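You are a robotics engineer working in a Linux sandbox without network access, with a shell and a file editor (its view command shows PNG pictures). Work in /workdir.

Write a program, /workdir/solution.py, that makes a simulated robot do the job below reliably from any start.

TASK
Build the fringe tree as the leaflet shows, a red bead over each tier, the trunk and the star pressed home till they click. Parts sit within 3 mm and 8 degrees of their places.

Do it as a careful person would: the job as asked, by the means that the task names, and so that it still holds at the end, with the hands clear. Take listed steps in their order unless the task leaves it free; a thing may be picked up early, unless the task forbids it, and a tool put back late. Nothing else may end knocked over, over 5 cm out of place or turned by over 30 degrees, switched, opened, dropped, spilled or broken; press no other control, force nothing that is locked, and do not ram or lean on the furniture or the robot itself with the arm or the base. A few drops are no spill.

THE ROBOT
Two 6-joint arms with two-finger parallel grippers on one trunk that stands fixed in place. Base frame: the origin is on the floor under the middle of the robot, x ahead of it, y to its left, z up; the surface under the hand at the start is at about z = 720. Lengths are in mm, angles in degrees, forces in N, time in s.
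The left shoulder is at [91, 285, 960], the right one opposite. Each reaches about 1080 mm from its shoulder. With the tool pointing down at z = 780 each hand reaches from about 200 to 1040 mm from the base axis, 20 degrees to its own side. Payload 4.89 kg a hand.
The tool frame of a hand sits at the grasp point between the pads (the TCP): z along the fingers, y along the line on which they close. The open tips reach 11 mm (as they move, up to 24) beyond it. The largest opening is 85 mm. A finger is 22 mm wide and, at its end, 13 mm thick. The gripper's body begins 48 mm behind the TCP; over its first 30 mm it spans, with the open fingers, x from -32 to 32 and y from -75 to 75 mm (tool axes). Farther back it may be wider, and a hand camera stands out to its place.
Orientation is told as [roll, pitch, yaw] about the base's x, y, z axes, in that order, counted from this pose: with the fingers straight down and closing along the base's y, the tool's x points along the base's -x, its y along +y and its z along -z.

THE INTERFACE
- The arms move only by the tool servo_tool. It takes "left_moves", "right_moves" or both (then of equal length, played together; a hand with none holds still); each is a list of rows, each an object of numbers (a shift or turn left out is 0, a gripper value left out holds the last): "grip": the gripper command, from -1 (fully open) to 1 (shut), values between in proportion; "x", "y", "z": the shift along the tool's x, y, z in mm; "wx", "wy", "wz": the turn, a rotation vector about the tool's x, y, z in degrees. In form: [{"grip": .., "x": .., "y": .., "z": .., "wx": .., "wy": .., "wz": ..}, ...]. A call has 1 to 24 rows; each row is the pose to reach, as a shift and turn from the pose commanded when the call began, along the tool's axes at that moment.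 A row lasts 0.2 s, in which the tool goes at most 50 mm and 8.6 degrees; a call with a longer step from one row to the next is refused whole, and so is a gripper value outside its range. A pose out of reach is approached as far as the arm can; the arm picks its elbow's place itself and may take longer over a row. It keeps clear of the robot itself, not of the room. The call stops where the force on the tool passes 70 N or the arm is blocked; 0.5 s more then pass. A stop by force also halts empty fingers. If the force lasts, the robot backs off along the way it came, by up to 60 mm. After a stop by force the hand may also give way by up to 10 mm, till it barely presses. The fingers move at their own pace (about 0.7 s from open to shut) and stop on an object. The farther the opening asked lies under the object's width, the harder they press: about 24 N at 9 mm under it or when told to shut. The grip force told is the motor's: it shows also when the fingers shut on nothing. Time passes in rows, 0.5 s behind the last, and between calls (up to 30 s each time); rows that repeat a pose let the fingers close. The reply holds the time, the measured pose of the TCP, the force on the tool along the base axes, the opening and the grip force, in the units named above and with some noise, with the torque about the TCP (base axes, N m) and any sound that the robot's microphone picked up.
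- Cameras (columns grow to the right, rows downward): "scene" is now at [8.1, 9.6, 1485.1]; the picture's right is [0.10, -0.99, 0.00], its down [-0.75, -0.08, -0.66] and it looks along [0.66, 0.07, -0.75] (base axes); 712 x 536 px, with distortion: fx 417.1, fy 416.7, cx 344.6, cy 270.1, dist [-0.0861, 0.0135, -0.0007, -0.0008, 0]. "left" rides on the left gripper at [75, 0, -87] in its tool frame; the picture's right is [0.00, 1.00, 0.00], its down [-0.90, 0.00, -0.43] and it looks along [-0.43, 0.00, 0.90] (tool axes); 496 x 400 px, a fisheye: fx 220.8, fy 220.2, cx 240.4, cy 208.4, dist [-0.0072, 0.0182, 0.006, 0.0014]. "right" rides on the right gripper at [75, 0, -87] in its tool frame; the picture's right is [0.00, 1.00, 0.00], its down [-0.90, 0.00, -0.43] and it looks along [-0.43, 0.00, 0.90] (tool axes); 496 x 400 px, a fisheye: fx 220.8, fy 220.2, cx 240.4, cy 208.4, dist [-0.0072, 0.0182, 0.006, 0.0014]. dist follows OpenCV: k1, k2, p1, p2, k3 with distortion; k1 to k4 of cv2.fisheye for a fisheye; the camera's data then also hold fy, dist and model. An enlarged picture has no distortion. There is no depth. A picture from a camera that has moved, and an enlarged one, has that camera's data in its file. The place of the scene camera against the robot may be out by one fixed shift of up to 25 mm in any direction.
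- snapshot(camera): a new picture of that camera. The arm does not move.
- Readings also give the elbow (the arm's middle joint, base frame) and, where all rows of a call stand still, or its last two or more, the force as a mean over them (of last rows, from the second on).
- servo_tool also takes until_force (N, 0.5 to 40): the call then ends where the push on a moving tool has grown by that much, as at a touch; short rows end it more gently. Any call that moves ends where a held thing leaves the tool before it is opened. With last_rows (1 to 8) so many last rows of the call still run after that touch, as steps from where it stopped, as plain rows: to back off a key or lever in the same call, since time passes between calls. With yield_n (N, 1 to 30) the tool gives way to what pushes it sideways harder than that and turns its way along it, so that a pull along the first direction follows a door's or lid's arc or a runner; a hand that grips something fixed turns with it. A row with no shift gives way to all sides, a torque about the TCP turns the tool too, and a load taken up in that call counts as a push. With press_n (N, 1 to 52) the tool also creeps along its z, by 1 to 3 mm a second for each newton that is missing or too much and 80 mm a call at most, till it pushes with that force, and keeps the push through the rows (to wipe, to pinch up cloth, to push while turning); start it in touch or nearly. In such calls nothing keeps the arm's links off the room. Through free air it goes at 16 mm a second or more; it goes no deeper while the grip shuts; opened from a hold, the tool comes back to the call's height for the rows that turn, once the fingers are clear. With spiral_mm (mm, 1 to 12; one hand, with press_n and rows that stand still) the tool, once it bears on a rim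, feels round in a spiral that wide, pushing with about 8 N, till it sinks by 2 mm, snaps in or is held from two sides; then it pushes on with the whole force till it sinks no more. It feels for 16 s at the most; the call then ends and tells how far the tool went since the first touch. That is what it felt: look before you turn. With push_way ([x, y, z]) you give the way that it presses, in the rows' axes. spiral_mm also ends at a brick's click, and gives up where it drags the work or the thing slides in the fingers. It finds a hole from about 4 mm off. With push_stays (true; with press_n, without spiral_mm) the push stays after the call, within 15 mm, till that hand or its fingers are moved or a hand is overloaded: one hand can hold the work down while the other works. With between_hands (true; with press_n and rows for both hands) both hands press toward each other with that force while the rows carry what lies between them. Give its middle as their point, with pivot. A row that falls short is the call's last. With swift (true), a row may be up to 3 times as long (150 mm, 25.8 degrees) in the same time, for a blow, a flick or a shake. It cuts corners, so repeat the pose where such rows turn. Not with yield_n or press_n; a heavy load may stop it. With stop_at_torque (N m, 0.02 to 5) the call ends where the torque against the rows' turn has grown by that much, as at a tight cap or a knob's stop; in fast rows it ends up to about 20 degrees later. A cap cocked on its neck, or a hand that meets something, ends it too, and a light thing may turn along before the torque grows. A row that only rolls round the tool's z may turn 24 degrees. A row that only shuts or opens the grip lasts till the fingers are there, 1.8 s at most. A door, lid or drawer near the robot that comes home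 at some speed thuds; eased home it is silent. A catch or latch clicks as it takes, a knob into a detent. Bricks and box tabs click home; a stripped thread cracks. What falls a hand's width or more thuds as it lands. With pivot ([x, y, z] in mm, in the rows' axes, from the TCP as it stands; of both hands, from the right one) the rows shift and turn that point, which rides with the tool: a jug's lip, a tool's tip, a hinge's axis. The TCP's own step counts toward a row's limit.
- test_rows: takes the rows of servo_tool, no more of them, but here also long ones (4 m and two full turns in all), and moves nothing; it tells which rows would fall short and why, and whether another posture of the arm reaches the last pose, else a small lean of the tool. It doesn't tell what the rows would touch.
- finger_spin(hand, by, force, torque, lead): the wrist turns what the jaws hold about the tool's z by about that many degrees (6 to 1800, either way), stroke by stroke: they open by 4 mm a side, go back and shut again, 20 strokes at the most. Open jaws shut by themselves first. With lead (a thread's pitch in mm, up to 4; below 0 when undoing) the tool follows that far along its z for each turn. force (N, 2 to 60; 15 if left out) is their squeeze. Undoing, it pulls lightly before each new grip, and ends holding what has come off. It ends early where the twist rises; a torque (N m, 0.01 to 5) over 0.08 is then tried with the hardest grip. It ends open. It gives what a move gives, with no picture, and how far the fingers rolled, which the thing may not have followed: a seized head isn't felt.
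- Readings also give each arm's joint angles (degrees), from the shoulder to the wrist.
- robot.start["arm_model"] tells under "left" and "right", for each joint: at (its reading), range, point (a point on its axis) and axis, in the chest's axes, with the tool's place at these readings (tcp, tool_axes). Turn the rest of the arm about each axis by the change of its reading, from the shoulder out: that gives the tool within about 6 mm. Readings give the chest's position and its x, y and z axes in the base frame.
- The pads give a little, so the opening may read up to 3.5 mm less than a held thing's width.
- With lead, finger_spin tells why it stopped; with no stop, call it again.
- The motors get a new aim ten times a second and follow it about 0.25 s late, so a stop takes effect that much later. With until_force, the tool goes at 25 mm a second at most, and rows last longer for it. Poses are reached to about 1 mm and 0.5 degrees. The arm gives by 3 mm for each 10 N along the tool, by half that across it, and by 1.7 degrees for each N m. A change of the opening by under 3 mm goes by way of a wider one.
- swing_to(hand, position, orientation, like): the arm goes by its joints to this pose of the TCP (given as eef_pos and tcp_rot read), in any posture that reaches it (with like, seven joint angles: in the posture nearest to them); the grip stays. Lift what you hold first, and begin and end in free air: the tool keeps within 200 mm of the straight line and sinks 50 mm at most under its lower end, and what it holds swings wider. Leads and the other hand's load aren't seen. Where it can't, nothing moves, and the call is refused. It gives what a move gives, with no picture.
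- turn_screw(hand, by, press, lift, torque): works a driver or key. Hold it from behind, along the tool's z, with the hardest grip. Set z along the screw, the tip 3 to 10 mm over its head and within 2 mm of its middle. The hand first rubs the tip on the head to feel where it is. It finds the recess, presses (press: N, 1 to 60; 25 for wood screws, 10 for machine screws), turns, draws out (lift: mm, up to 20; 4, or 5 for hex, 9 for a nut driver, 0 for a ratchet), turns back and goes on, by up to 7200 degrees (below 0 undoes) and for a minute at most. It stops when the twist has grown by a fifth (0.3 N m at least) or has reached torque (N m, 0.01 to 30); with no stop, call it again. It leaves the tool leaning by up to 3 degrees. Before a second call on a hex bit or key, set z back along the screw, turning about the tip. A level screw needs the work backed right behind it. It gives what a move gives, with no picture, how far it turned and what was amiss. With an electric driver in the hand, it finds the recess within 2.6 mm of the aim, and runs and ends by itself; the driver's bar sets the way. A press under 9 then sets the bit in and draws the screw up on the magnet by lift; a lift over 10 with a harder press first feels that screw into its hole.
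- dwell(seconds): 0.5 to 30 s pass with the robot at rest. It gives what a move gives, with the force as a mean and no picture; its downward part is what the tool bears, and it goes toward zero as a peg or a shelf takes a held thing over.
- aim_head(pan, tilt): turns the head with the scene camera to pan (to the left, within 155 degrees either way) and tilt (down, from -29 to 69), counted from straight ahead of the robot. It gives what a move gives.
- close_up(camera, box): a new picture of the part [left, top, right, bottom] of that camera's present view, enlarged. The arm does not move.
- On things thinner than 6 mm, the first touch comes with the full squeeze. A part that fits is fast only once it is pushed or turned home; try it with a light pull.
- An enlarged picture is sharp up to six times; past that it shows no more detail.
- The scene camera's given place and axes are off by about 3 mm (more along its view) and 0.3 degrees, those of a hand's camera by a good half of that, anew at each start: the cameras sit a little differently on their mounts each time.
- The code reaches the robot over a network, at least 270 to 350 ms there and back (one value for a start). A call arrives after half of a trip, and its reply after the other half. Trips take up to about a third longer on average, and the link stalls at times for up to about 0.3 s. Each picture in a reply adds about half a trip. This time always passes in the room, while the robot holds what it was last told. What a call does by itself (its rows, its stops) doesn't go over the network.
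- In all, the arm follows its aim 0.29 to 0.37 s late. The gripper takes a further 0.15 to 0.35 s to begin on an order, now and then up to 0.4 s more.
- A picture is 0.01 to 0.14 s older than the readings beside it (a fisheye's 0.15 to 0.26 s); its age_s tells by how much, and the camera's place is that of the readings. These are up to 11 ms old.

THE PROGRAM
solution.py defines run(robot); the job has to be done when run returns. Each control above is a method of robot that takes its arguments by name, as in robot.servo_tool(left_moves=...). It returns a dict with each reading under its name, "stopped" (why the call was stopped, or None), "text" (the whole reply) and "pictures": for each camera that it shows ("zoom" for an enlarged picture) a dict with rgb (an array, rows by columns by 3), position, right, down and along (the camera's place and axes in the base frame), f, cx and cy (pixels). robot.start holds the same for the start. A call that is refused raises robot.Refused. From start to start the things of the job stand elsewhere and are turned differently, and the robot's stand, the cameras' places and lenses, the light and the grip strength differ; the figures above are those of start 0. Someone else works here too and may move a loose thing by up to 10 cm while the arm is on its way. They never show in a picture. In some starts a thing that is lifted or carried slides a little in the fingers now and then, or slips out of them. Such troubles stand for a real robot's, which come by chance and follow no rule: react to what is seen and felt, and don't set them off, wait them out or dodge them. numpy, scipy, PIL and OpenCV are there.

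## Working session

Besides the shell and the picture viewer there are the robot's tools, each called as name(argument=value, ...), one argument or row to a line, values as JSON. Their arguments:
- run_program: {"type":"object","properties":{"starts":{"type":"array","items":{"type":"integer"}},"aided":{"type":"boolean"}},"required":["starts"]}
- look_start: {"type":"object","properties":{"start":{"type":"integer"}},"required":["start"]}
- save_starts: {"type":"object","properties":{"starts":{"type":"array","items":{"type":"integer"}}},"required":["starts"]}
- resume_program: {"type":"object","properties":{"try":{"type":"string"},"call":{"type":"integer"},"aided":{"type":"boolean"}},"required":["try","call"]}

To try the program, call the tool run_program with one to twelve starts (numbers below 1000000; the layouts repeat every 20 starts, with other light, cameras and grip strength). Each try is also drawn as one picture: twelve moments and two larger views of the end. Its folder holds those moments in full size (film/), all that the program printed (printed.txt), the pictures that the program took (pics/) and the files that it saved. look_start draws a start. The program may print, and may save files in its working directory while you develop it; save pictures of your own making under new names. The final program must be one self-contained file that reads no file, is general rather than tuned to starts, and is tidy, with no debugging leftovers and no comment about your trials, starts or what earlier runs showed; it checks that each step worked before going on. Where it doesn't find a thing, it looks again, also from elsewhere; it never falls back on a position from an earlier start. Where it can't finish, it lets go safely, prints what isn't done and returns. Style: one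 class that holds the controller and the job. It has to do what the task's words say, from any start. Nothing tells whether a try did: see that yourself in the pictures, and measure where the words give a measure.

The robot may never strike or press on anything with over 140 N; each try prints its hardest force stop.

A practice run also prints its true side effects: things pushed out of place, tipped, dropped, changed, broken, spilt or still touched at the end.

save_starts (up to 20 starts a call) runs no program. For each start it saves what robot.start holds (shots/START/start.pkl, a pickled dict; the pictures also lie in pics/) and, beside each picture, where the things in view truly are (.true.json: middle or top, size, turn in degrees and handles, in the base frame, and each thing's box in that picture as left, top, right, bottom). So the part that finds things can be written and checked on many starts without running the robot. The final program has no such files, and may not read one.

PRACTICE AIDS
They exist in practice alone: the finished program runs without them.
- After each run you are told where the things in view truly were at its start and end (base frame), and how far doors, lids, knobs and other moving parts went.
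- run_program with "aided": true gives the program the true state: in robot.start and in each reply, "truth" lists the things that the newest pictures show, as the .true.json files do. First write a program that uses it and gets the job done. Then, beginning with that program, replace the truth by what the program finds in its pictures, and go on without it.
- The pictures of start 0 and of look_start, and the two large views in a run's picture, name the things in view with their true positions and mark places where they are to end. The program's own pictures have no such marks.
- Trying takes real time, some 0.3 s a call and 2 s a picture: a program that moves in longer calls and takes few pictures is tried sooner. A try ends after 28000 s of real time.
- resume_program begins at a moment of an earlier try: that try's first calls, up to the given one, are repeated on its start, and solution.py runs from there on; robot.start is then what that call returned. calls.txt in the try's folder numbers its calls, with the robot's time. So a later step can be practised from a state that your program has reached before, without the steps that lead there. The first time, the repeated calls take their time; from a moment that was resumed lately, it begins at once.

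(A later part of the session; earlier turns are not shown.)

run_program(
  starts=[100,101,102,103,104,105,106,107,108,109,110,111],
  aided=false,
)

```text
start 100: the program ran to its end; ended at 652 s after 324 calls; force stops 0; side effects: none; picture: runs/026_start100/film.png
truly, at the start (base frame, mm): tree stand middle [543.0, 151.0, 743.0], turned 165.0 degrees; largest fringe tier middle [713.0, 34.0, 744.0], turned 86.0 degrees; spacer bead middle [562.0, 281.0, 727.0], turned -162.0 degrees; large fringe tier middle [723.0, 221.0, 742.0], turned 47.0 degrees; spacer bead middle [437.0, 297.0, 727.0], turned 3.0 degrees; medium fringe tier middle [453.0, -21.0, 740.0], turned -76.0 degrees; spacer bead middle [753.0, 436.0, 727.0], turned -37.0 degrees; small fringe tier middle [635.0, 418.0, 738.0], turned 132.0 degrees; spacer bead middle [524.0, 406.0, 727.0], turned 92.0 degrees; smallest fringe tier middle [401.0, -136.0, 736.0], turned -179.0 degrees; spacer bead middle [513.0, 351.0, 727.0], turned 69.0 degrees; tree trunk middle [826.0, -186.0, 832.0], turned -64.0 degrees; wooden star middle [754.0, -221.0, 779.0], turned -64.0 degrees; trunk holder middle [790.0, -203.0, 740.0], turned -64.0 degrees; blue cord arch middle [665.0, 621.0, 770.0], turned 0.0 degrees; green cord arch middle [665.0, 665.0, 784.0], turned 0.0 degrees
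truly, at the end (base frame, mm): tree stand middle [544.0, 152.0, 743.0], turned 165.0 degrees; largest fringe tier middle [543.0, 152.0, 794.0], turned 92.0 degrees; spacer bead middle [544.0, 152.0, 826.0], turned -159.0 degrees; large fringe tier middle [544.0, 152.0, 823.0], turned 27.0 degrees; spacer bead middle [544.0, 152.0, 853.0], turned 3.0 degrees; medium fringe tier middle [544.0, 152.0, 852.0], turned -76.0 degrees; spacer bead middle [543.0, 152.0, 907.0], turned -94.0 degrees; small fringe tier middle [544.0, 152.0, 881.0], turned 102.0 degrees; spacer bead middle [543.0, 151.0, 933.0], turned 45.0 degrees; smallest fringe tier middle [543.0, 152.0, 910.0], turned 180.0 degrees; spacer bead middle [544.0, 152.0, 880.0], turned 108.0 degrees; tree trunk middle [544.0, 152.0, 848.0], turned 16.0 degrees; wooden star middle [544.0, 152.0, 973.0], turned -90.0 degrees; orange cord arch middle [665.0, 709.0, 798.0], turned 0.0 degrees; green cord arch middle [665.0, 665.0, 784.0], turned 0.0 degrees; blue cord arch middle [665.0, 621.0, 770.0], turned 0.0 degrees

start 101: the program ran to its end; ended at 678 s after 326 calls; force stops 0; side effects: none; picture: runs/026_start101/film.png
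truly, at the start (base frame, mm): tree stand middle [582.0, -63.0, 743.0], turned -172.0 degrees; largest fringe tier middle [865.0, -71.0, 744.0], turned 62.0 degrees; spacer bead middle [522.0, 124.0, 727.0], turned -34.0 degrees; large fringe tier middle [618.0, 139.0, 742.0], turned -172.0 degrees; spacer bead middle [465.0, 69.0, 727.0], turned -37.0 degrees; medium fringe tier middle [336.0, -102.0, 740.0], turned -14.0 degrees; spacer bead middle [500.0, 301.0, 727.0], turned -133.0 degrees; small fringe tier middle [682.0, 301.0, 738.0], turned -172.0 degrees; spacer bead middle [483.0, 200.0, 727.0], turned -14.0 degrees; smallest fringe tier middle [473.0, -219.0, 736.0], turned 21.0 degrees; spacer bead middle [462.0, 135.0, 727.0], turned 65.0 degrees; tree trunk middle [656.0, -308.0, 832.0], turned -97.0 degrees; wooden star middle [576.0, -298.0, 779.0], turned -97.0 degrees; trunk holder middle [616.0, -303.0, 740.0], turned -97.0 degrees; tree leaflet middle [879.0, 260.0, 853.0], turned -90.0 degrees; blue cord arch middle [615.0, 521.0, 770.0], turned 0.0 degrees
truly, at the end (base frame, mm): tree stand middle [582.0, -63.0, 743.0], turned -172.0 degrees; largest fringe tier middle [582.0, -63.0, 794.0], turned 62.0 degrees; spacer bead middle [582.0, -62.0, 853.0], turned -25.0 degrees; large fringe tier middle [582.0, -63.0, 823.0], turned -173.0 degrees; spacer bead middle [582.0, -62.0, 826.0], turned -21.0 degrees; medium fringe tier middle [582.0, -63.0, 852.0], turned -14.0 degrees; spacer bead middle [582.0, -63.0, 933.0], turned -130.0 degrees; small fringe tier middle [582.0, -63.0, 881.0], turned 157.0 degrees; spacer bead middle [582.0, -63.0, 907.0], turned -14.0 degrees; smallest fringe tier middle [582.0, -63.0, 910.0], turned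 21.0 degrees; spacer bead middle [583.0, -63.0, 880.0], turned 136.0 degrees; tree trunk middle [582.0, -63.0, 848.0], turned -109.0 degrees; wooden star middle [582.0, -63.0, 973.0], turned -90.0 degrees; orange cord arch middle [615.0, 609.0, 798.0], turned 0.0 degrees; green cord arch middle [615.0, 565.0, 784.0], turned 0.0 degrees; blue cord arch middle [615.0, 521.0, 770.0], turned 0.0 degrees

start 102: the program ran to its end; ended at 699 s after 336 calls; force stops 0; side effects: none; picture: runs/026_start102/film.png
truly, at the start (base frame, mm): tree stand middle [533.0, 101.0, 743.0], turned 72.0 degrees; largest fringe tier middle [787.0, -120.0, 744.0], turned -97.0 degrees; spacer bead middle [769.0, -16.0, 727.0], turned -29.0 degrees; large fringe tier middle [719.0, 140.0, 742.0], turned 41.0 degrees; spacer bead middle [743.0, 397.0, 727.0], turned 159.0 degrees; medium fringe tier middle [613.0, -143.0, 740.0], turned 132.0 degrees; spacer bead middle [658.0, -40.0, 727.0], turned -145.0 degrees; small fringe tier middle [668.0, 298.0, 738.0], turned -174.0 degrees; spacer bead middle [471.0, 223.0, 727.0], turned 26.0 degrees; smallest fringe tier middle [425.0, -246.0, 736.0], turned -98.0 degrees; spacer bead middle [553.0, 371.0, 727.0], turned 46.0 degrees; tree trunk middle [666.0, -330.0, 832.0], turned -56.0 degrees; wooden star middle [600.0, -376.0, 779.0], turned -56.0 degrees; trunk holder middle [633.0, -353.0, 740.0], turned -56.0 degrees
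truly, at the end (base frame, mm): tree stand middle [533.0, 101.0, 743.0], turned 72.0 degrees; largest fringe tier middle [533.0, 101.0, 794.0], turned -97.0 degrees; large fringe tier middle [532.0, 101.0, 823.0], turned 12.0 degrees; spacer bead middle [532.0, 101.0, 933.0], turned 110.0 degrees; medium fringe tier middle [532.0, 101.0, 852.0], turned 132.0 degrees; spacer bead middle [532.0, 101.0, 853.0], turned -144.0 degrees; small fringe tier middle [533.0, 101.0, 881.0], turned 135.0 degrees; spacer bead middle [532.0, 101.0, 826.0], turned 31.0 degrees; smallest fringe tier middle [532.0, 101.0, 910.0], turned -100.0 degrees; spacer bead middle [533.0, 101.0, 907.0], turned 0.0 degrees; tree trunk middle [533.0, 101.0, 848.0], turned -87.0 degrees; wooden star middle [533.0, 101.0, 973.0], turned -90.0 degrees; orange cord arch middle [665.0, 609.0, 798.0], turned 0.0 degrees; green cord arch middle [665.0, 565.0, 784.0], turned 0.0 degrees; blue cord arch middle [665.0, 521.0, 770.0], turned 0.0 degrees
the bead slipped out of the fingers

start 103: the program ran to its end; ended at 711 s after 334 calls; force stops 0; side effects: none; picture: runs/026_start103/film.png
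truly, at the start (base frame, mm): tree stand middle [666.0, -56.0, 743.0], turned -85.0 degrees; largest fringe tier middle [710.0, -232.0, 744.0], turned -92.0 degrees; spacer bead middle [534.0, 290.0, 727.0], turned -116.0 degrees; large fringe tier middle [763.0, 179.0, 742.0], turned 67.0 degrees; spacer bead middle [589.0, 225.0, 727.0], turned 60.0 degrees; medium fringe tier middle [497.0, -151.0, 740.0], turned -164.0 degrees; spacer bead middle [625.0, 371.0, 727.0], turned 70.0 degrees; small fringe tier middle [829.0, -88.0, 738.0], turned 143.0 degrees; spacer bead middle [757.0, 67.0, 727.0], turned 80.0 degrees; smallest fringe tier middle [482.0, -383.0, 736.0], turned 106.0 degrees; spacer bead middle [450.0, -54.0, 727.0], turned 124.0 degrees; tree trunk middle [791.0, -383.0, 832.0], turned -104.0 degrees; wooden star middle [713.0, -364.0, 779.0], turned -104.0 degrees; trunk holder middle [752.0, -374.0, 740.0], turned -104.0 degrees; blue cord arch middle [715.0, 471.0, 770.0], turned 0.0 degrees; tree leaflet middle [979.0, 210.0, 853.0], turned -90.0 degrees
truly, at the end (base frame, mm): tree stand middle [667.0, -56.0, 743.0], turned -85.0 degrees; largest fringe tier middle [667.0, -56.0, 794.0], turned -92.0 degrees; spacer bead middle [667.0, -56.0, 880.0], turned -104.0 degrees; large fringe tier middle [667.0, -56.0, 823.0], turned 47.0 degrees; spacer bead middle [667.0, -56.0, 907.0], turned 60.0 degrees; medium fringe tier middle [667.0, -56.0, 852.0], turned 177.0 degrees; spacer bead middle [666.0, -56.0, 933.0], turned -2.0 degrees; small fringe tier middle [667.0, -56.0, 881.0], turned 144.0 degrees; spacer bead middle [666.0, -56.0, 853.0], turned 78.0 degrees; smallest fringe tier middle [666.0, -56.0, 910.0], turned 66.0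 degrees; spacer bead middle [667.0, -56.0, 826.0], turned 126.0 degrees; tree trunk middle [667.0, -56.0, 848.0], turned -110.0 degrees; wooden star middle [667.0, -56.0, 973.0], turned 90.0 degrees; orange cord arch middle [715.0, 559.0, 798.0], turned 0.0 degrees; green cord arch middle [715.0, 515.0, 784.0], turned 0.0 degrees; blue cord arch middle [715.0, 471.0, 770.0], turned 0.0 degrees

start 104: the program ran to its end; ended at 668 s after 311 calls; force stops 0; side effects: none; picture: runs/026_start104/film.png
truly, at the start (base frame, mm): tree stand middle [525.0, -56.0, 743.0], turned -87.0 degrees; largest fringe tier middle [720.0, -182.0, 744.0], turned -15.0 degrees; spacer bead middle [412.0, 75.0, 727.0], turned -26.0 degrees; large fringe tier middle [622.0, 115.0, 742.0], turned 122.0 degrees; spacer bead middle [685.0, -19.0, 727.0], turned -165.0 degrees; medium fringe tier middle [560.0, -202.0, 740.0], turned 179.0 degrees; spacer bead middle [371.0, -239.0, 727.0], turned 28.0 degrees; small fringe tier middle [627.0, 298.0, 738.0], turned 134.0 degrees; spacer bead middle [467.0, 256.0, 727.0], turned -25.0 degrees; smallest fringe tier middle [365.0, -35.0, 736.0], turned 168.0 degrees; spacer bead middle [357.0, 105.0, 727.0], turned -113.0 degrees; tree trunk middle [642.0, -337.0, 832.0], turned -95.0 degrees; wooden star middle [562.0, -329.0, 779.0], turned -95.0 degrees; trunk holder middle [602.0, -333.0, 740.0], turned -95.0 degrees; tree leaflet middle [831.0, 201.0, 853.0], turned -90.0 degrees; blue cord arch middle [565.0, 471.0, 770.0], turned 0.0 degrees
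truly, at the end (base frame, mm): tree stand middle [524.0, -56.0, 743.0], turned -87.0 degrees; largest fringe tier middle [525.0, -55.0, 794.0], turned 36.0 degrees; spacer bead middle [525.0, -56.0, 826.0], turned -17.0 degrees; large fringe tier middle [524.0, -56.0, 823.0], turned 102.0 degrees; spacer bead middle [524.0, -56.0, 853.0], turned -149.0 degrees; medium fringe tier middle [524.0, -56.0, 852.0], turned 149.0 degrees; spacer bead middle [524.0, -56.0, 907.0], turned 4.0 degrees; small fringe tier middle [524.0, -56.0, 881.0], turned 133.0 degrees; spacer bead middle [524.0, -57.0, 933.0], turned -97.0 degrees; smallest fringe tier middle [524.0, -56.0, 910.0], turned 168.0 degrees; spacer bead middle [525.0, -56.0, 880.0], turned -80.0 degrees; tree trunk middle [524.0, -56.0, 848.0], turned -106.0 degrees; wooden star middle [524.0, -56.0, 973.0], turned -90.0 degrees; orange cord arch middle [565.0, 559.0, 798.0], turned 0.0 degrees; green cord arch middle [565.0, 515.0, 784.0], turned 0.0 degrees; blue cord arch middle [565.0, 471.0, 770.0], turned 0.0 degrees

start 105: the program ran to its end; ended at 701 s after 321 calls; force stops 0; side effects: none; picture: runs/026_start105/film.png
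truly, at the start (base frame, mm): tree stand middle [563.0, -60.0, 743.0], turned -175.0 degrees; largest fringe tier middle [753.0, -125.0, 744.0], turned 133.0 degrees; spacer bead middle [510.0, 407.0, 727.0], turned 156.0 degrees; large fringe tier middle [690.0, 165.0, 742.0], turned 113.0 degrees; spacer bead middle [582.0, 218.0, 727.0], turned -93.0 degrees; medium fringe tier middle [498.0, -342.0, 740.0], turned 92.0 degrees; spacer bead middle [585.0, 72.0, 727.0], turned -108.0 degrees; small fringe tier middle [742.0, 336.0, 738.0], turned -108.0 degrees; spacer bead middle [671.0, 35.0, 727.0], turned -34.0 degrees; smallest fringe tier middle [626.0, -426.0, 736.0], turned -125.0 degrees; spacer bead middle [593.0, 370.0, 727.0], turned 93.0 degrees; tree trunk middle [709.0, -276.0, 832.0], turned -64.0 degrees; wooden star middle [637.0, -311.0, 779.0], turned -64.0 degrees; trunk holder middle [673.0, -293.0, 740.0], turned -64.0 degrees
truly, at the end (base frame, mm): tree stand middle [563.0, -60.0, 743.0], turned -175.0 degrees; largest fringe tier middle [563.0, -60.0, 794.0], turned 163.0 degrees; spacer bead middle [563.0, -59.0, 933.0], turned 81.0 degrees; large fringe tier middle [563.0, -60.0, 823.0], turned 114.0 degrees; spacer bead middle [563.0, -59.0, 880.0], turned -92.0 degrees; medium fringe tier middle [563.0, -59.0, 852.0], turned 94.0 degrees; spacer bead middle [562.0, -59.0, 826.0], turned -127.0 degrees; small fringe tier middle [563.0, -60.0, 881.0], turned -108.0 degrees; spacer bead middle [562.0, -60.0, 853.0], turned -49.0 degrees; smallest fringe tier middle [563.0, -59.0, 910.0], turned -125.0 degrees; spacer bead middle [563.0, -59.0, 907.0], turned 38.0 degrees; tree trunk middle [563.0, -60.0, 848.0], turned -105.0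 degrees; wooden star middle [563.0, -60.0, 973.0], turned -90.0 degrees; orange cord arch middle [665.0, 609.0, 798.0], turned 0.0 degrees; green cord arch middle [665.0, 565.0, 784.0], turned 0.0 degrees; blue cord arch middle [665.0, 521.0, 770.0], turned 0.0 degrees

start 106: the program ran to its end; ended at 687 s after 332 calls; force stops 0; side effects: none; picture: runs/026_start106/film.png
truly, at the start (base frame, mm): tree stand middle [528.0, 10.0, 743.0], turned -81.0 degrees; largest fringe tier middle [721.0, -14.0, 744.0], turned 95.0 degrees; spacer bead middle [487.0, 277.0, 727.0], turned -89.0 degrees; large fringe tier middle [626.0, 214.0, 742.0], turned 137.0 degrees; spacer bead middle [437.0, 292.0, 727.0], turned -179.0 degrees; medium fringe tier middle [480.0, -153.0, 740.0], turned 70.0 degrees; spacer bead middle [464.0, 127.0, 727.0], turned -120.0 degrees; small fringe tier middle [547.0, 397.0, 738.0], turned -134.0 degrees; spacer bead middle [420.0, 413.0, 727.0], turned -72.0 degrees; smallest fringe tier middle [674.0, -138.0, 736.0], turned 90.0 degrees; spacer bead middle [344.0, 62.0, 727.0], turned -53.0 degrees; tree trunk middle [718.0, -288.0, 832.0], turned -124.0 degrees; wooden star middle [652.0, -243.0, 779.0], turned -124.0 degrees; trunk holder middle [685.0, -266.0, 740.0], turned -124.0 degrees; tree leaflet middle [829.0, 310.0, 853.0], turned -90.0 degrees; blue cord arch middle [565.0, 571.0, 770.0], turned 0.0 degrees
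truly, at the end (base frame, mm): tree stand middle [528.0, 10.0, 743.0], turned -81.0 degrees; largest fringe tier middle [529.0, 11.0, 794.0], turned 116.0 degrees; spacer bead middle [528.0, 10.0, 880.0], turned -147.0 degrees; large fringe tier middle [529.0, 10.0, 823.0], turned 97.0 degrees; spacer bead middle [529.0, 10.0, 933.0], turned -126.0 degrees; medium fringe tier middle [528.0, 11.0, 852.0], turned 70.0 degrees; spacer bead middle [529.0, 11.0, 826.0], turned -112.0 degrees; small fringe tier middle [528.0, 11.0, 881.0], turned -177.0 degrees; spacer bead middle [529.0, 10.0, 907.0], turned -12.0 degrees; smallest fringe tier middle [529.0, 10.0, 910.0], turned 139.0 degrees; spacer bead middle [528.0, 11.0, 853.0], turned -52.0 degrees; tree trunk middle [528.0, 10.0, 848.0], turned -114.0 degrees; wooden star middle [528.0, 10.0, 973.0], turned -89.0 degrees; orange cord arch middle [565.0, 659.0, 798.0], turned 0.0 degrees; green cord arch middle [565.0, 615.0, 784.0], turned 0.0 degrees; blue cord arch middle [565.0, 571.0, 770.0], turned 0.0 degrees

start 107: the program ran to its end; ended at 654 s after 320 calls; force stops 0; side effects: none; picture: runs/026_start107/film.png
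truly, at the start (base frame, mm): tree stand middle [604.0, -30.0, 743.0], turned 173.0 degrees; largest fringe tier middle [850.0, -139.0, 744.0], turned 100.0 degrees; spacer bead middle [702.0, 313.0, 727.0], turned 93.0 degrees; large fringe tier middle [643.0, 185.0, 742.0], turned 160.0 degrees; spacer bead middle [753.0, 271.0, 727.0], turned 4.0 degrees; medium fringe tier middle [570.0, -190.0, 740.0], turned -31.0 degrees; spacer bead middle [465.0, -10.0, 727.0], turned 138.0 degrees; small fringe tier middle [698.0, 402.0, 738.0], turned 107.0 degrees; spacer bead middle [481.0, 114.0, 727.0], turned 10.0 degrees; smallest fringe tier middle [505.0, -323.0, 736.0], turned 32.0 degrees; spacer bead middle [522.0, 163.0, 727.0], turned 146.0 degrees; tree trunk middle [763.0, -342.0, 832.0], turned -102.0 degrees; wooden star middle [685.0, -325.0, 779.0], turned -102.0 degrees; trunk holder middle [724.0, -334.0, 740.0], turned -102.0 degrees
truly, at the end (base frame, mm): tree stand middle [604.0, -30.0, 743.0], turned 173.0 degrees; largest fringe tier middle [604.0, -29.0, 794.0], turned 100.0 degrees; spacer bead middle [603.0, -30.0, 907.0], turned 62.0 degrees; large fringe tier middle [603.0, -30.0, 823.0], turned 159.0 degrees; spacer bead middle [604.0, -29.0, 933.0], turned -28.0 degrees; medium fringe tier middle [604.0, -29.0, 852.0], turned -32.0 degrees; spacer bead middle [604.0, -29.0, 826.0], turned 133.0 degrees; small fringe tier middle [604.0, -30.0, 881.0], turned 76.0 degrees; spacer bead middle [603.0, -30.0, 853.0], turned 8.0 degrees; smallest fringe tier middle [604.0, -30.0, 910.0], turned 32.0 degrees; spacer bead middle [603.0, -29.0, 880.0], turned 146.0 degrees; tree trunk middle [604.0, -30.0, 848.0], turned -92.0 degrees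; wooden star middle [604.0, -30.0, 973.0], turned -90.0 degrees; orange cord arch middle [665.0, 609.0, 798.0], turned 0.0 degrees; green cord arch middle [665.0, 565.0, 784.0], turned 0.0 degrees; blue cord arch middle [665.0, 521.0, 770.0], turned 0.0 degrees

start 108: the program ran to its end; ended at 667 s after 328 calls; force stops 0; side effects: none; picture: runs/026_start108/film.png
truly, at the start (base frame, mm): tree stand middle [597.0, 72.0, 743.0], turned -83.0 degrees; largest fringe tier middle [863.0, -69.0, 744.0], turned -99.0 degrees; spacer bead middle [596.0, -169.0, 727.0], turned 12.0 degrees; large fringe tier middle [610.0, 234.0, 742.0], turned -12.0 degrees; spacer bead middle [709.0, 199.0, 727.0], turned 17.0 degrees; medium fringe tier middle [583.0, -84.0, 740.0], turned 2.0 degrees; spacer bead middle [476.0, 71.0, 727.0], turned -129.0 degrees; small fringe tier middle [712.0, 398.0, 738.0], turned -71.0 degrees; spacer bead middle [495.0, 19.0, 727.0], turned 133.0 degrees; smallest fringe tier middle [799.0, -373.0, 736.0], turned 33.0 degrees; spacer bead middle [444.0, 254.0, 727.0], turned 90.0 degrees; tree trunk middle [680.0, -262.0, 832.0], turned -108.0 degrees; wooden star middle [604.0, -238.0, 779.0], turned -108.0 degrees; trunk holder middle [642.0, -250.0, 740.0], turned -108.0 degrees; tree leaflet middle [916.0, 256.0, 853.0], turned -86.0 degrees; blue cord arch middle [665.0, 571.0, 770.0], turned 0.0 degrees
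truly, at the end (base frame, mm): tree stand middle [596.0, 73.0, 743.0], turned -83.0 degrees; largest fringe tier middle [596.0, 74.0, 794.0], turned -99.0 degrees; spacer bead middle [596.0, 74.0, 933.0], turned 20.0 degrees; large fringe tier middle [596.0, 73.0, 823.0], turned -13.0 degrees; spacer bead middle [596.0, 74.0, 880.0], turned 17.0 degrees; medium fringe tier middle [597.0, 74.0, 852.0], turned 2.0 degrees; spacer bead middle [596.0, 73.0, 853.0], turned -129.0 degrees; small fringe tier middle [597.0, 73.0, 881.0], turned -71.0 degrees; spacer bead middle [596.0, 73.0, 826.0], turned 142.0 degrees; smallest fringe tier middle [597.0, 74.0, 910.0], turned 33.0 degrees; spacer bead middle [597.0, 74.0, 907.0], turned 129.0 degrees; tree trunk middle [596.0, 73.0, 848.0], turned -89.0 degrees; wooden star middle [596.0, 73.0, 973.0], turned -90.0 degrees; orange cord arch middle [665.0, 659.0, 798.0], turned 0.0 degrees; green cord arch middle [665.0, 615.0, 784.0], turned 0.0 degrees; blue cord arch middle [665.0, 571.0, 770.0], turned 0.0 degrees

start 109: the program ran to its end; ended at 813 s after 403 calls; force stops 0; side effects: none; picture: runs/026_start109/film.png
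truly, at the start (base frame, mm): tree stand middle [525.0, 100.0, 743.0], turned -90.0 degrees; largest fringe tier middle [713.0, 13.0, 744.0], turned -81.0 degrees; spacer bead middle [339.0, 302.0, 727.0], turned -52.0 degrees; large fringe tier middle [621.0, 257.0, 742.0], turned 111.0 degrees; spacer bead middle [306.0, 201.0, 727.0], turned -38.0 degrees; medium fringe tier middle [454.0, -51.0, 740.0], turned 146.0 degrees; spacer bead middle [370.0, 106.0, 727.0], turned -124.0 degrees; small fringe tier middle [380.0, 437.0, 738.0], turned -140.0 degrees; spacer bead middle [434.0, 302.0, 727.0], turned -165.0 degrees; smallest fringe tier middle [283.0, -131.0, 736.0], turned 123.0 degrees; spacer bead middle [467.0, 217.0, 727.0], turned -163.0 degrees; tree trunk middle [589.0, -222.0, 832.0], turned -116.0 degrees; wooden star middle [517.0, -187.0, 779.0], turned -116.0 degrees; trunk holder middle [553.0, -204.0, 740.0], turned -116.0 degrees; tree leaflet middle [829.0, 360.0, 853.0], turned -90.0 degrees; blue cord arch middle [565.0, 621.0, 770.0], turned 0.0 degrees
truly, at the end (base frame, mm): tree stand middle [525.0, 99.0, 743.0], turned -90.0 degrees; largest fringe tier middle [525.0, 99.0, 794.0], turned -80.0 degrees; spacer bead middle [525.0, 100.0, 933.0], turned -40.0 degrees; large fringe tier middle [526.0, 99.0, 823.0], turned 64.0 degrees; spacer bead middle [525.0, 99.0, 880.0], turned -57.0 degrees; medium fringe tier middle [525.0, 99.0, 852.0], turned 147.0 degrees; spacer bead middle [525.0, 99.0, 853.0], turned -130.0 degrees; small fringe tier middle [526.0, 99.0, 881.0], turned -141.0 degrees; spacer bead middle [525.0, 100.0, 907.0], turned -130.0 degrees; smallest fringe tier middle [524.0, 99.0, 910.0], turned 120.0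 degrees; spacer bead middle [525.0, 99.0, 826.0], turned -158.0 degrees; tree trunk middle [525.0, 99.0, 848.0], turned -95.0 degrees; wooden star middle [525.0, 99.0, 973.0], turned -90.0 degrees; orange cord arch middle [565.0, 709.0, 798.0], turned 0.0 degrees; green cord arch middle [565.0, 665.0, 784.0], turned 0.0 degrees; blue cord arch middle [565.0, 621.0, 770.0], turned 0.0 degrees
the bead did not reach its seat
the bead did not reach its seat
the bead did not reach its seat
the bead did not reach its seat

start 110: the program ran to its end; ended at 672 s after 349 calls; force stops 0; side effects: none; picture: runs/026_start110/film.png
truly, at the start (base frame, mm): tree stand middle [356.0, 246.0, 743.0], turned -108.0 degrees; largest fringe tier middle [791.0, -4.0, 744.0], turned 155.0 degrees; spacer bead middle [505.0, 91.0, 727.0], turned -90.0 degrees; large fringe tier middle [679.0, 172.0, 742.0], turned 8.0 degrees; spacer bead middle [547.0, 117.0, 727.0], turned 10.0 degrees; medium fringe tier middle [509.0, -53.0, 740.0], turned 47.0 degrees; spacer bead middle [637.0, -8.0, 727.0], turned -165.0 degrees; small fringe tier middle [580.0, 446.0, 738.0], turned 78.0 degrees; spacer bead middle [555.0, 296.0, 727.0], turned 46.0 degrees; smallest fringe tier middle [697.0, -148.0, 736.0], turned 180.0 degrees; spacer bead middle [528.0, 249.0, 727.0], turned 92.0 degrees; tree trunk middle [615.0, -295.0, 832.0], turned -121.0 degrees; wooden star middle [546.0, -254.0, 779.0], turned -121.0 degrees; trunk holder middle [581.0, -274.0, 740.0], turned -121.0 degrees; tree leaflet middle [865.0, 324.0, 853.0], turned -89.0 degrees; blue cord arch middle [615.0, 571.0, 770.0], turned 0.0 degrees
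truly, at the end (base frame, mm): tree stand middle [355.0, 247.0, 743.0], turned -108.0 degrees; largest fringe tier middle [355.0, 248.0, 794.0], turned 155.0 degrees; spacer bead middle [355.0, 247.0, 880.0], turned -79.0 degrees; large fringe tier middle [356.0, 247.0, 823.0], turned 12.0 degrees; spacer bead middle [355.0, 247.0, 907.0], turned 28.0 degrees; medium fringe tier middle [355.0, 247.0, 852.0], turned 48.0 degrees; spacer bead middle [355.0, 248.0, 933.0], turned -156.0 degrees; small fringe tier middle [355.0, 247.0, 881.0], turned 79.0 degrees; spacer bead middle [356.0, 247.0, 853.0], turned -3.0 degrees; smallest fringe tier middle [355.0, 247.0, 910.0], turned 180.0 degrees; spacer bead middle [356.0, 247.0, 826.0], turned 98.0 degrees; tree trunk middle [355.0, 247.0, 848.0], turned -69.0 degrees; wooden star middle [355.0, 247.0, 973.0], turned -90.0 degrees; orange cord arch middle [615.0, 659.0, 798.0], turned 0.0 degrees; green cord arch middle [615.0, 615.0, 784.0], turned 0.0 degrees; blue cord arch middle [615.0, 571.0, 770.0], turned 0.0 degrees
the large tier slipped out of the fingers

start 111: the program ran to its end; ended at 673 s after 339 calls; force stops 0; side effects: none; picture: runs/026_start111/film.png
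truly, at the start (base frame, mm): tree stand middle [564.0, 130.0, 743.0], turned 176.0 degrees; largest fringe tier middle [808.0, -100.0, 744.0], turned -56.0 degrees; spacer bead middle [748.0, 55.0, 727.0], turned 148.0 degrees; large fringe tier middle [735.0, 218.0, 742.0], turned 117.0 degrees; spacer bead middle [770.0, 375.0, 727.0], turned -106.0 degrees; medium fringe tier middle [509.0, -162.0, 740.0], turned -146.0 degrees; spacer bead middle [553.0, 273.0, 727.0], turned 170.0 degrees; small fringe tier middle [645.0, 388.0, 738.0], turned -9.0 degrees; spacer bead middle [370.0, 210.0, 727.0], turned -19.0 degrees; smallest fringe tier middle [582.0, -316.0, 736.0], turned -66.0 degrees; spacer bead middle [631.0, 3.0, 727.0], turned 22.0 degrees; tree trunk middle [810.0, -265.0, 832.0], turned -66.0 degrees; wooden star middle [737.0, -298.0, 779.0], turned -66.0 degrees; blue cord arch middle [665.0, 571.0, 770.0], turned 0.0 degrees; trunk holder middle [773.0, -281.0, 740.0], turned -66.0 degrees; green cord arch middle [665.0, 615.0, 784.0], turned 0.0 degrees
truly, at the end (base frame, mm): tree stand middle [563.0, 131.0, 743.0], turned 175.0 degrees; largest fringe tier middle [564.0, 132.0, 794.0], turned -56.0 degrees; spacer bead middle [563.0, 132.0, 880.0], turned 161.0 degrees; large fringe tier middle [563.0, 132.0, 823.0], turned 94.0 degrees; spacer bead middle [563.0, 132.0, 933.0], turned -145.0 degrees; medium fringe tier middle [564.0, 132.0, 852.0], turned -145.0 degrees; spacer bead middle [564.0, 132.0, 853.0], turned 177.0 degrees; small fringe tier middle [564.0, 132.0, 881.0], turned -68.0 degrees; spacer bead middle [563.0, 132.0, 907.0], turned -25.0 degrees; smallest fringe tier middle [563.0, 132.0, 910.0], turned -68.0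 degrees; spacer bead middle [563.0, 132.0, 826.0], turned 15.0 degrees; tree trunk middle [563.0, 131.0, 848.0], turned 2.0 degrees; wooden star middle [563.0, 131.0, 973.0], turned -90.0 degrees; orange cord arch middle [665.0, 659.0, 798.0], turned 0.0 degrees; green cord arch middle [665.0, 615.0, 784.0], turned 0.0 degrees; blue cord arch middle [665.0, 571.0, 770.0], turned 0.0 degrees
```

View /workdir/runs/026_start102/film.png

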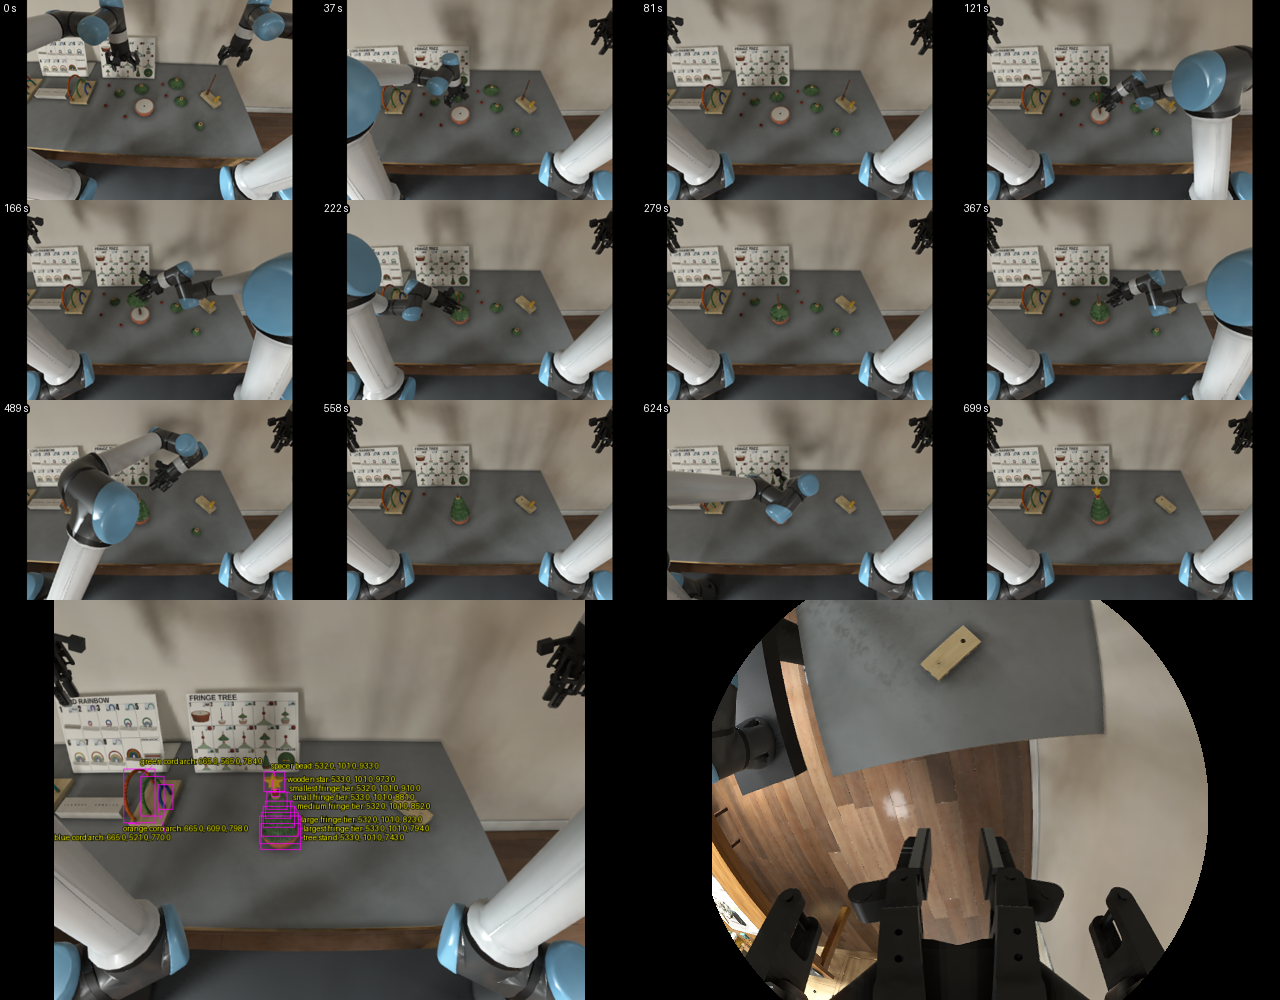

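```bash
cd /workdir; ls runs/026_start102 runs/026_start102/film; ls runs/026_start109/pics | wc -l; cut -c1-170 runs/026_start109/calls.txt | sed -n 60,220p
```

```text
runs/026_start102:
calls.txt
film
film.png
pics
printed.txt
solution.py

runs/026_start102/film:
00_0s.png
01_37s.png
02_81s.png
03_121s.png
04_166s.png
05_222s.png
06_279s.png
07_367s.png
08_489s.png
09_558s.png
10_624s.png
11_699s.png
270
60 107.6 s servo_tool
61 112.5 s servo_tool
62 112.9 s close_up
63 115.2 s servo_tool
64 115.5 s close_up
65 118.2 s servo_tool
66 119.7 s servo_tool
67 122.0 s servo_tool
68 125.3 s servo_tool
69 127.9 s servo_tool
70 129.9 s servo_tool
71 131.9 s servo_tool
72 137.2 s servo_tool
73 137.5 s close_up
74 138.2 s snapshot
75 144.0 s servo_tool
76 144.4 s close_up
77 146.6 s servo_tool
78 146.9 s close_up
79 149.7 s servo_tool
80 151.1 s servo_tool
81 152.6 s servo_tool
82 154.4 s servo_tool
83 159.1 s servo_tool
84 159.3 s close_up
85 160.0 s close_up
86 163.7 s servo_tool
87 165.1 s servo_tool
88 166.4 s servo_tool
89 167.8 s servo_tool
90 170.0 s servo_tool
91 172.4 s servo_tool
92 176.2 s servo_tool
93 179.8 s servo_tool
94 182.0 s servo_tool
95 183.5 s servo_tool
96 185.5 s servo_tool
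97 191.1 s servo_tool
98 191.4 s close_up
99 192.1 s close_up
100 192.6 s snapshot
101 198.7 s servo_tool
102 199.0 s close_up
103 201.2 s servo_tool
104 201.6 s close_up
105 204.2 s servo_tool
106 205.6 s servo_tool
107 207.4 s servo_tool
108 211.6 s servo_tool
109 211.9 s close_up
110 212.4 s close_up
111 215.1 s servo_tool
112 216.4 s servo_tool
113 218.6 s servo_tool
114 221.0 s servo_tool
115 224.4 s servo_tool
116 227.8 s servo_tool
117 230.3 s servo_tool
118 232.1 s servo_tool
119 234.0 s servo_tool
120 238.6 s servo_tool
121 239.0 s close_up
122 239.6 s close_up
123 240.2 s snapshot
124 245.7 s servo_tool
125 246.0 s close_up
126 248.3 s servo_tool
127 248.7 s close_up
128 251.3 s servo_tool
129 252.7 s servo_tool
130 254.3 s servo_tool
131 259.3 s servo_tool
132 259.6 s close_up
133 260.1 s close_up
134 263.6 s servo_tool
135 265.0 s servo_tool
136 267.3 s servo_tool
137 269.9 s servo_tool
138 275.2 s servo_tool
139 277.4 s servo_tool
140 279.1 s servo_tool
141 281.0 s servo_tool
142 285.6 s servo_tool
143 285.9 s close_up
144 286.5 s close_up
145 287.1 s snapshot
146 292.6 s servo_tool
147 296.1 s servo_tool
148 296.4 s close_up
149 298.6 s servo_tool
150 299.0 s close_up
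151 301.6 s servo_tool
152 303.0 s servo_tool
153 304.4 s servo_tool
154 306.2 s servo_tool
155 310.4 s servo_tool
156 310.8 s close_up
157 311.3 s close_up
158 314.0 s servo_tool
159 315.6 s servo_tool
160 316.9 s servo_tool
161 318.3 s servo_tool
162 320.5 s servo_tool
163 322.9 s servo_tool
164 327.7 s servo_tool
165 329.8 s servo_tool
166 331.4 s servo_tool
167 333.4 s servo_tool
168 338.9 s servo_tool
169 339.3 s close_up
170 340.0 s close_up
171 340.5 s snapshot
172 346.8 s servo_tool
173 347.1 s close_up
174 349.5 s servo_tool
175 349.8 s close_up
176 352.4 s servo_tool
177 353.8 s servo_tool
178 355.6 s servo_tool
179 359.7 s servo_tool
180 360.0 s close_up
181 360.6 s close_up
182 363.8 s servo_tool
183 365.1 s servo_tool
184 366.5 s servo_tool
185 367.9 s servo_tool
186 370.1 s servo_tool
187 372.5 s servo_tool
188 376.7 s servo_tool
189 379.1 s servo_tool
190 380.6 s servo_tool
191 382.8 s servo_tool
192 388.1 s servo_tool
193 388.4 s close_up
194 389.0 s close_up
195 389.6 s snapshot
196 396.4 s servo_tool
197 396.7 s close_up
198 399.0 s servo_tool
199 399.3 s close_up
200 402.0 s servo_tool
201 403.9 s servo_tool
202 408.4 s servo_tool
203 412.2 s servo_tool
204 412.5 s close_up
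205 413.1 s close_up
206 415.7 s servo_tool
207 417.1 s servo_tool
208 419.1 s servo_tool
209 421.1 s servo_tool
210 424.1 s servo_tool
211 424.5 s close_up
212 425.1 s close_up
213 427.8 s servo_tool
214 429.2 s servo_tool
215 430.5 s servo_tool
216 431.9 s servo_tool
217 434.1 s servo_tool
218 436.0 s servo_tool
219 437.6 s servo_tool
220 439.0 s servo_tool
```

```bash
cd /workdir && cut -c1-170 runs/026_start109/calls.txt | sed -n 220,310p | paste - - -; ls runs/026_start109/pics | grep png | tr '\n' ' '; cat mont.py; cat dev.py
```

```text
220 439.0 s servo_tool	221 440.9 s servo_tool	222 442.3 s servo_tool
223 444.1 s servo_tool	224 445.5 s servo_tool	225 447.3 s servo_tool
226 448.7 s servo_tool	227 450.7 s servo_tool	228 452.1 s servo_tool
229 453.9 s servo_tool	230 455.3 s servo_tool	231 457.1 s servo_tool
232 458.5 s servo_tool	233 460.4 s servo_tool	234 461.8 s servo_tool
235 463.7 s servo_tool	236 466.1 s servo_tool	237 471.1 s servo_tool
238 475.7 s servo_tool	239 476.0 s close_up	240 476.6 s snapshot
241 483.2 s servo_tool	242 483.5 s close_up	243 484.1 s close_up
244 486.7 s servo_tool	245 488.1 s servo_tool	246 489.4 s servo_tool
247 490.8 s servo_tool	248 492.7 s servo_tool	249 494.7 s servo_tool
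250 498.6 s servo_tool	251 502.3 s servo_tool	252 502.7 s close_up
253 503.3 s snapshot	254 508.3 s servo_tool	255 512.1 s servo_tool
256 516.1 s servo_tool	257 517.9 s servo_tool	258 519.9 s servo_tool
259 524.6 s servo_tool	260 525.0 s close_up	261 527.7 s servo_tool
262 528.0 s close_up	263 530.4 s servo_tool	264 531.9 s servo_tool
265 533.4 s servo_tool	266 535.1 s servo_tool	267 539.6 s servo_tool
268 543.4 s servo_tool	269 543.7 s close_up	270 544.3 s close_up
271 547.0 s servo_tool	272 548.5 s servo_tool	273 550.3 s servo_tool
274 552.5 s servo_tool	275 555.6 s servo_tool	276 555.9 s close_up
277 556.5 s close_up	278 559.2 s servo_tool	279 560.5 s servo_tool
280 562.7 s servo_tool	281 565.1 s servo_tool	282 568.9 s servo_tool
283 570.8 s servo_tool	284 572.5 s servo_tool	285 574.5 s servo_tool
286 579.0 s servo_tool	287 582.8 s servo_tool	288 583.2 s close_up
289 583.8 s close_up	290 584.4 s snapshot	291 589.2 s servo_tool
292 589.6 s close_up	293 591.9 s servo_tool	294 592.2 s close_up
295 594.9 s servo_tool	296 596.3 s servo_tool	297 597.7 s servo_tool
298 600.2 s servo_tool	299 605.5 s servo_tool	300 605.9 s close_up
301 606.6 s close_up	302 609.9 s servo_tool	303 611.3 s servo_tool
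304 612.7 s servo_tool	305 614.1 s servo_tool	306 616.5 s servo_tool
307 618.9 s servo_tool	308 622.1 s servo_tool	309 624.2 s servo_tool
310 625.8 s servo_tool		
000_left.png 000_right.png 000_scene.png 005_scene.png 006_zoom.png 007_zoom.png 008_zoom.png 009_zoom.png 011_zoom.png 012_zoom.png 013_zoom.png 014_zoom.png 015_zoom.png 016_zoom.png 018_zoom.png 019_zoom.png 020_zoom.png 021_zoom.png 024_zoom.png 026_zoom.png 029_zoom.png 031_zoom.png 036_zoom.png 038_zoom.png 041_zoom.png 043_zoom.png 047_zoom.png 048_zoom.png 049_scene.png 050_zoom.png 051_zoom.png 052_zoom.png 053_zoom.png 055_zoom.png 056_zoom.png 057_zoom.png 058_zoom.png 059_zoom.png 060_zoom.png 061_zoom.png 063_zoom.png 066_zoom.png 068_zoom.png 076_zoom.png 079_zoom.png 091_zoom.png 092_scene.png 094_zoom.png 097_zoom.png 104_zoom.png 105_zoom.png 121_zoom.png 122_zoom.png 123_scene.png 125_zoom.png 127_zoom.png 133_zoom.png 134_zoom.png 147_zoom.png 148_zoom.png 149_scene.png 151_zoom.png 153_zoom.png 159_zoom.png 160_zoom.png 172_zoom.png 173_zoom.png 174_scene.png 177_zoom.png 179_zoom.png 186_zoom.png 187_zoom.png 201_zoom.png 202_zoom.png 203_scene.png 205_zoom.png 207_zoom.png 213_zoom.png 214_zoom.png 227_zoom.png 228_zoom.png 229_scene.png 231_zoom.png 233_zoom.png 239_zoom.png 240_zoom.png 246_zoom.png 247_zoom.png 276_zoom.png 277_scene.png 279_zoom.png 280_zoom.png 290_zoom.png 291_scene.png 298_zoom.png 300_zoom.png 308_zoom.png 309_zoom.png 315_zoom.png 316_zoom.png 328_zoom.png 329_zoom.png 330_scene.png 332_zoom.png 334_zoom.png 340_zoom.png 341_zoom.png 354_zoom.png 355_zoom.png 356_scene.png 358_zoom.png 360_zoom.png 366_zoom.png 367_zoom.png 380_zoom.png 381_zoom.png 382_scene.png 384_zoom.png 386_zoom.png 392_zoom.png 393_zoom.png 404_zoom.png 405_zoom.png 406_scene.png 408_zoom.png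 410_zoom.png 414_zoom.png 415_zoom.png 426_zoom.png 427_zoom.png 428_scene.png 430_zoom.png 432_zoom.png 437_zoom.png 439_zoom.png import sys
from PIL import Image
def mont(files,out,cols=2,w=None):
    ims=[Image.open(f).convert('RGB') for f in files]
    if w: ims=[i.resize((w,int(i.height*w/i.width)),Image.LANCZOS) for i in ims]
    W=max(i.width for i in ims);H=max(i.height for i in ims)
    rows=(len(ims)+cols-1)//cols
    m=Image.new('RGB',(W*cols,H*rows))
    for k,i in enumerate(ims): m.paste(i,((k%cols)*W,(k//cols)*H))
    m.save(out)
if __name__=='__main__':
    mont(sys.argv[4:],sys.argv[1],int(sys.argv[2]),int(sys.argv[3]) or None)


# ---------------------------------------------------------------- development wrapper
import pickle, sys, traceback, re, random, time as _time
_log = open('log.txt', 'w', buffering=1)
_NM = {'spacer bead': 'bead', 'tree trunk': 'trunk', 'wooden star': 'star', 'tree stand': 'stand'}
DROPS = {}
PEEK = False


def tilt_of(axes):
    return np.degrees(np.arccos(np.clip(axes[2, 2], -1, 1)))


def _r(v, n=1):
    return np.round(np.asarray(v, float), n).tolist()


def _centre(name, p, ax):
    z = HUB - TIERS[name][1] / 2 if name in TIERS else {'bead': 7.5, 'trunk': 106, 'star': 29.5, 'stand': -23}[kind(name)]
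    return p + ax[:, 2] * z


class Dev(FringeTree):
    count = 0
    nfit = 0
    nzoom = -1
    depth = 0
    dropped = ()

    def log(self, *a):
        print('%4d %6.1f' % (self.count, self.state.get('time', 0)), ' ' * self.depth, *a, file=_log)

    def call(self, control, **arguments):
        self.count += 1
        reply = super().call(control, **arguments)
        h = self.hand
        extra = [l for l in reply['text'].split('\n') if not re.match(r'(time|left|right|chest|head|truth)', l) and l.strip()]
        opts = {k: v for k, v in arguments.items() if not k.endswith('_moves') and k != 'push_way'}
        n = len(arguments.get(h + '_moves', []))
        if control == 'servo_tool':
            self.log('  servo', h[0], n, opts or '', _r(self.state[h + '_eef_pos']), 'F', _r(self.state[h + '_ft_force']),
                     'w', self.state[h + '_gripper_width'], self.state[h + '_finger_force'], re.sub(r'stopped in row (\d+) \(\w+ hand\): the force on the tool changed.*', r'TOUCH \1', '|'.join(extra))[:400])
        elif control not in ('close_up', 'snapshot'):
            self.log('  ', control, opts, '|'.join(extra)[:400])
        return reply

    def travel(self, place, axes, opening=None):
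        if DROPS and self.held and not self.shifting and len(self.done) not in self.dropped:
            self.dropped += (len(self.done),)
            rnd = random.Random(int(self.robot.start['right_eef_pos'][0] * 10) * 100 + len(self.done))
            if rnd.random() < DROPS.get(kind(self.held[0]), 0):
                rows = self.rows_for(self.route(place, axes, 130)[:22])
                k = rnd.randint(1, max(1, len(rows) - 3))
                rows[min(k, len(rows) - 1)]['grip'] = 1 - (GRASPS[self.held[0]][0] + 25) / 42.5
                self.held = None
                self.call('servo_tool', **{self.hand + '_moves': rows})
                raise RuntimeError('DROP')
        return super().travel(place, axes, opening)

    def draw_out(self):
        if self.held[0] == 'bead' and PEEK:
            view = self.zoom(self.hand, self.load()[0] + UP * 7, 22)
            p, ax, share = FringeTree.fit(self, view, SHAPES['bead'], *self.load(), (4, .5, 1.5, .5, 5, .01), 7)
            self.log('CLOSED', _r(self.load()[1].T @ (p - self.load()[0])), _r(turn_of(self.load()[1].T @ ax)), round(share, 2))
        super().draw_out()

    def zoom(self, camera, *a):
        view = super().zoom(camera, *a)
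        self.nzoom += 1
        return dict(view, index=self.nzoom)

    def fit(self, view, shape, place, axes, *a):
        p, ax, share = super().fit(view, shape, place, axes, *a)
        self.nfit += 1
        msg = ''
        truth = self.state.get('truth')
        f = sys._getframe(1)
        caller = f.f_code.co_name
        name = f.f_locals['name'] if caller in ('measure', 'inspect') else 'stand' if shape is SHAPES['stand'] else 'trunk'
        if caller == 'measure':
            caller = f.f_back.f_code.co_name
        t = err = None
        if truth:
            truth = truth['things'] if isinstance(truth, dict) else truth
            c = [t for t in truth if _NM.get(t['name'], t['name'].replace(' fringe', '')) == name.replace('fallen ', '')]
            if c:
                t = min(c, key=lambda t: np.linalg.norm(t['centre'] - _centre(name, p, ax)))
                err = _centre(name, p, ax) - t['centre']
                msg = 'ERR %s tilt %.0f/%s' % (_r(err), tilt_of(ax), t['tilt'])
        if caller != 'recognise':
            self.log('FIT', self.nfit, caller, name, _r(p), 'moved', _r(axes.T @ (p - place)), 'turn', _r(turn_of(axes.T @ ax)), 'share %.2f' % share, msg)
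        else:
            self.tried.append((share, self.nfit, name, msg))
        with open('fits.pkl', 'ab') as f:
            pickle.dump(dict(view={k: v for k, v in view.items() if k not in ('rgb', 'tones', 'unlike')}, grey=self.grey[view['camera']], n=self.nfit, call=self.count,
                             caller=caller, name=name, shape=shape if shape is not SHAPES.get(name) else None, args=(place, axes, *a), out=(p, ax, share), truth=t, err=err, table=self.table), f)
        return p, ax, share

    def recognise(self, view, point, names):
        self.tried = []
        t0 = _time.process_time()
        out = super().recognise(view, point, names)
        best = {}
        for x in sorted(self.tried):
            best[x[2]] = x
        self.log('REC', kind(names[0]), view['camera'], _r(point[:2], 0), '->', out and out['name'], '%.1fs' % (_time.process_time() - t0),
                 '; '.join('%.2f #%d %s %s' % (*x[:3], x[3] * (i == 0)) for i, x in enumerate(sorted(best.values())[::-1][:2])))
        return out


def _trace(name):
    inner = getattr(FringeTree, name)

    def method(self, *a, **k):
        self.log(name, *[x for x in a if isinstance(x, (str, int, float))])
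        self.depth += 1
        try:
            out = inner(self, *a, **k)
        except Exception as e:
            if name in ('mount', 'prepare'):
                self.log('!!', name, *a, repr(e))
            raise
        finally:
            self.depth -= 1
        if name == 'survey':
            self.log('things', ' '.join('%s%s' % (t['name'].replace(' tier', ''), tuple(int(x) for x in t['place'][:2])) for t in self.things), 'stand', None if self.stand is None else _r(self.stand))
        if name in ('calibrate', 'prepare'):
            self.log('mount', {c: _r(e, 2) for c, e in self.mount_error.items()}, 'stand', _r(self.stand, 2))
        if name == 'plan_pick' and out:
            self.log('->', k or '', out[1]['name'], _r(out[1]['place']), out[2], 'az %.0f' % azimuth_of(self.grasp_pose(out[1])[1]), 'gap %.0f' % self.access(out[2], out[1], out[0])[0])
        if name == 'free_spot':
            self.log('->', _r(out['place']), _r(out['axes'][:, 2]))
        if name in ('inspect', 'pick') and self.held:
            self.log('held', _r(self.held[1]), 'tilt %.1f' % tilt_of(self.load()[1]))
        if name in ('lower', 'sits'):
            self.log('->', out if not isinstance(out, float) else round(out, 2), 'load', _r(self.load()[0]) if self.held else None)
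        return out
    setattr(Dev, name, method)


for _n in ('prepare mount survey calibrate plan_pick make_room shift stand_up free_spot pick inspect lower push_home let_go put_back sits').split():
    _trace(_n)


def run(robot):
    job = Dev(robot)
    try:
        job.build()
    except Exception:
        job.log(traceback.format_exc())
        print(traceback.format_exc()[-300:])
    job.log('END', len(job.done), _time.process_time())
```

```bash
cd /workdir && P=runs/026_start109/pics; python mont.py m1.png 5 300 $P/{231,233,239,240,246,247,279,280,298,300,308,309,315,316,213}_zoom.png; cat lg.sh
```

```text
#!/bin/bash
# lg.sh dir from to
sed -E 's/(left|right) joints allow a turn about the tool.s z of: \[[^]]*\]\|?//g' $1/log.txt | grep -v '^ *File\|\^\^\|~~~' | awk -v a=${2:-0} -v b=${3:-99999} '($1+0>=a && $1+0<=b)' | cut -c1-${W:-300}
```

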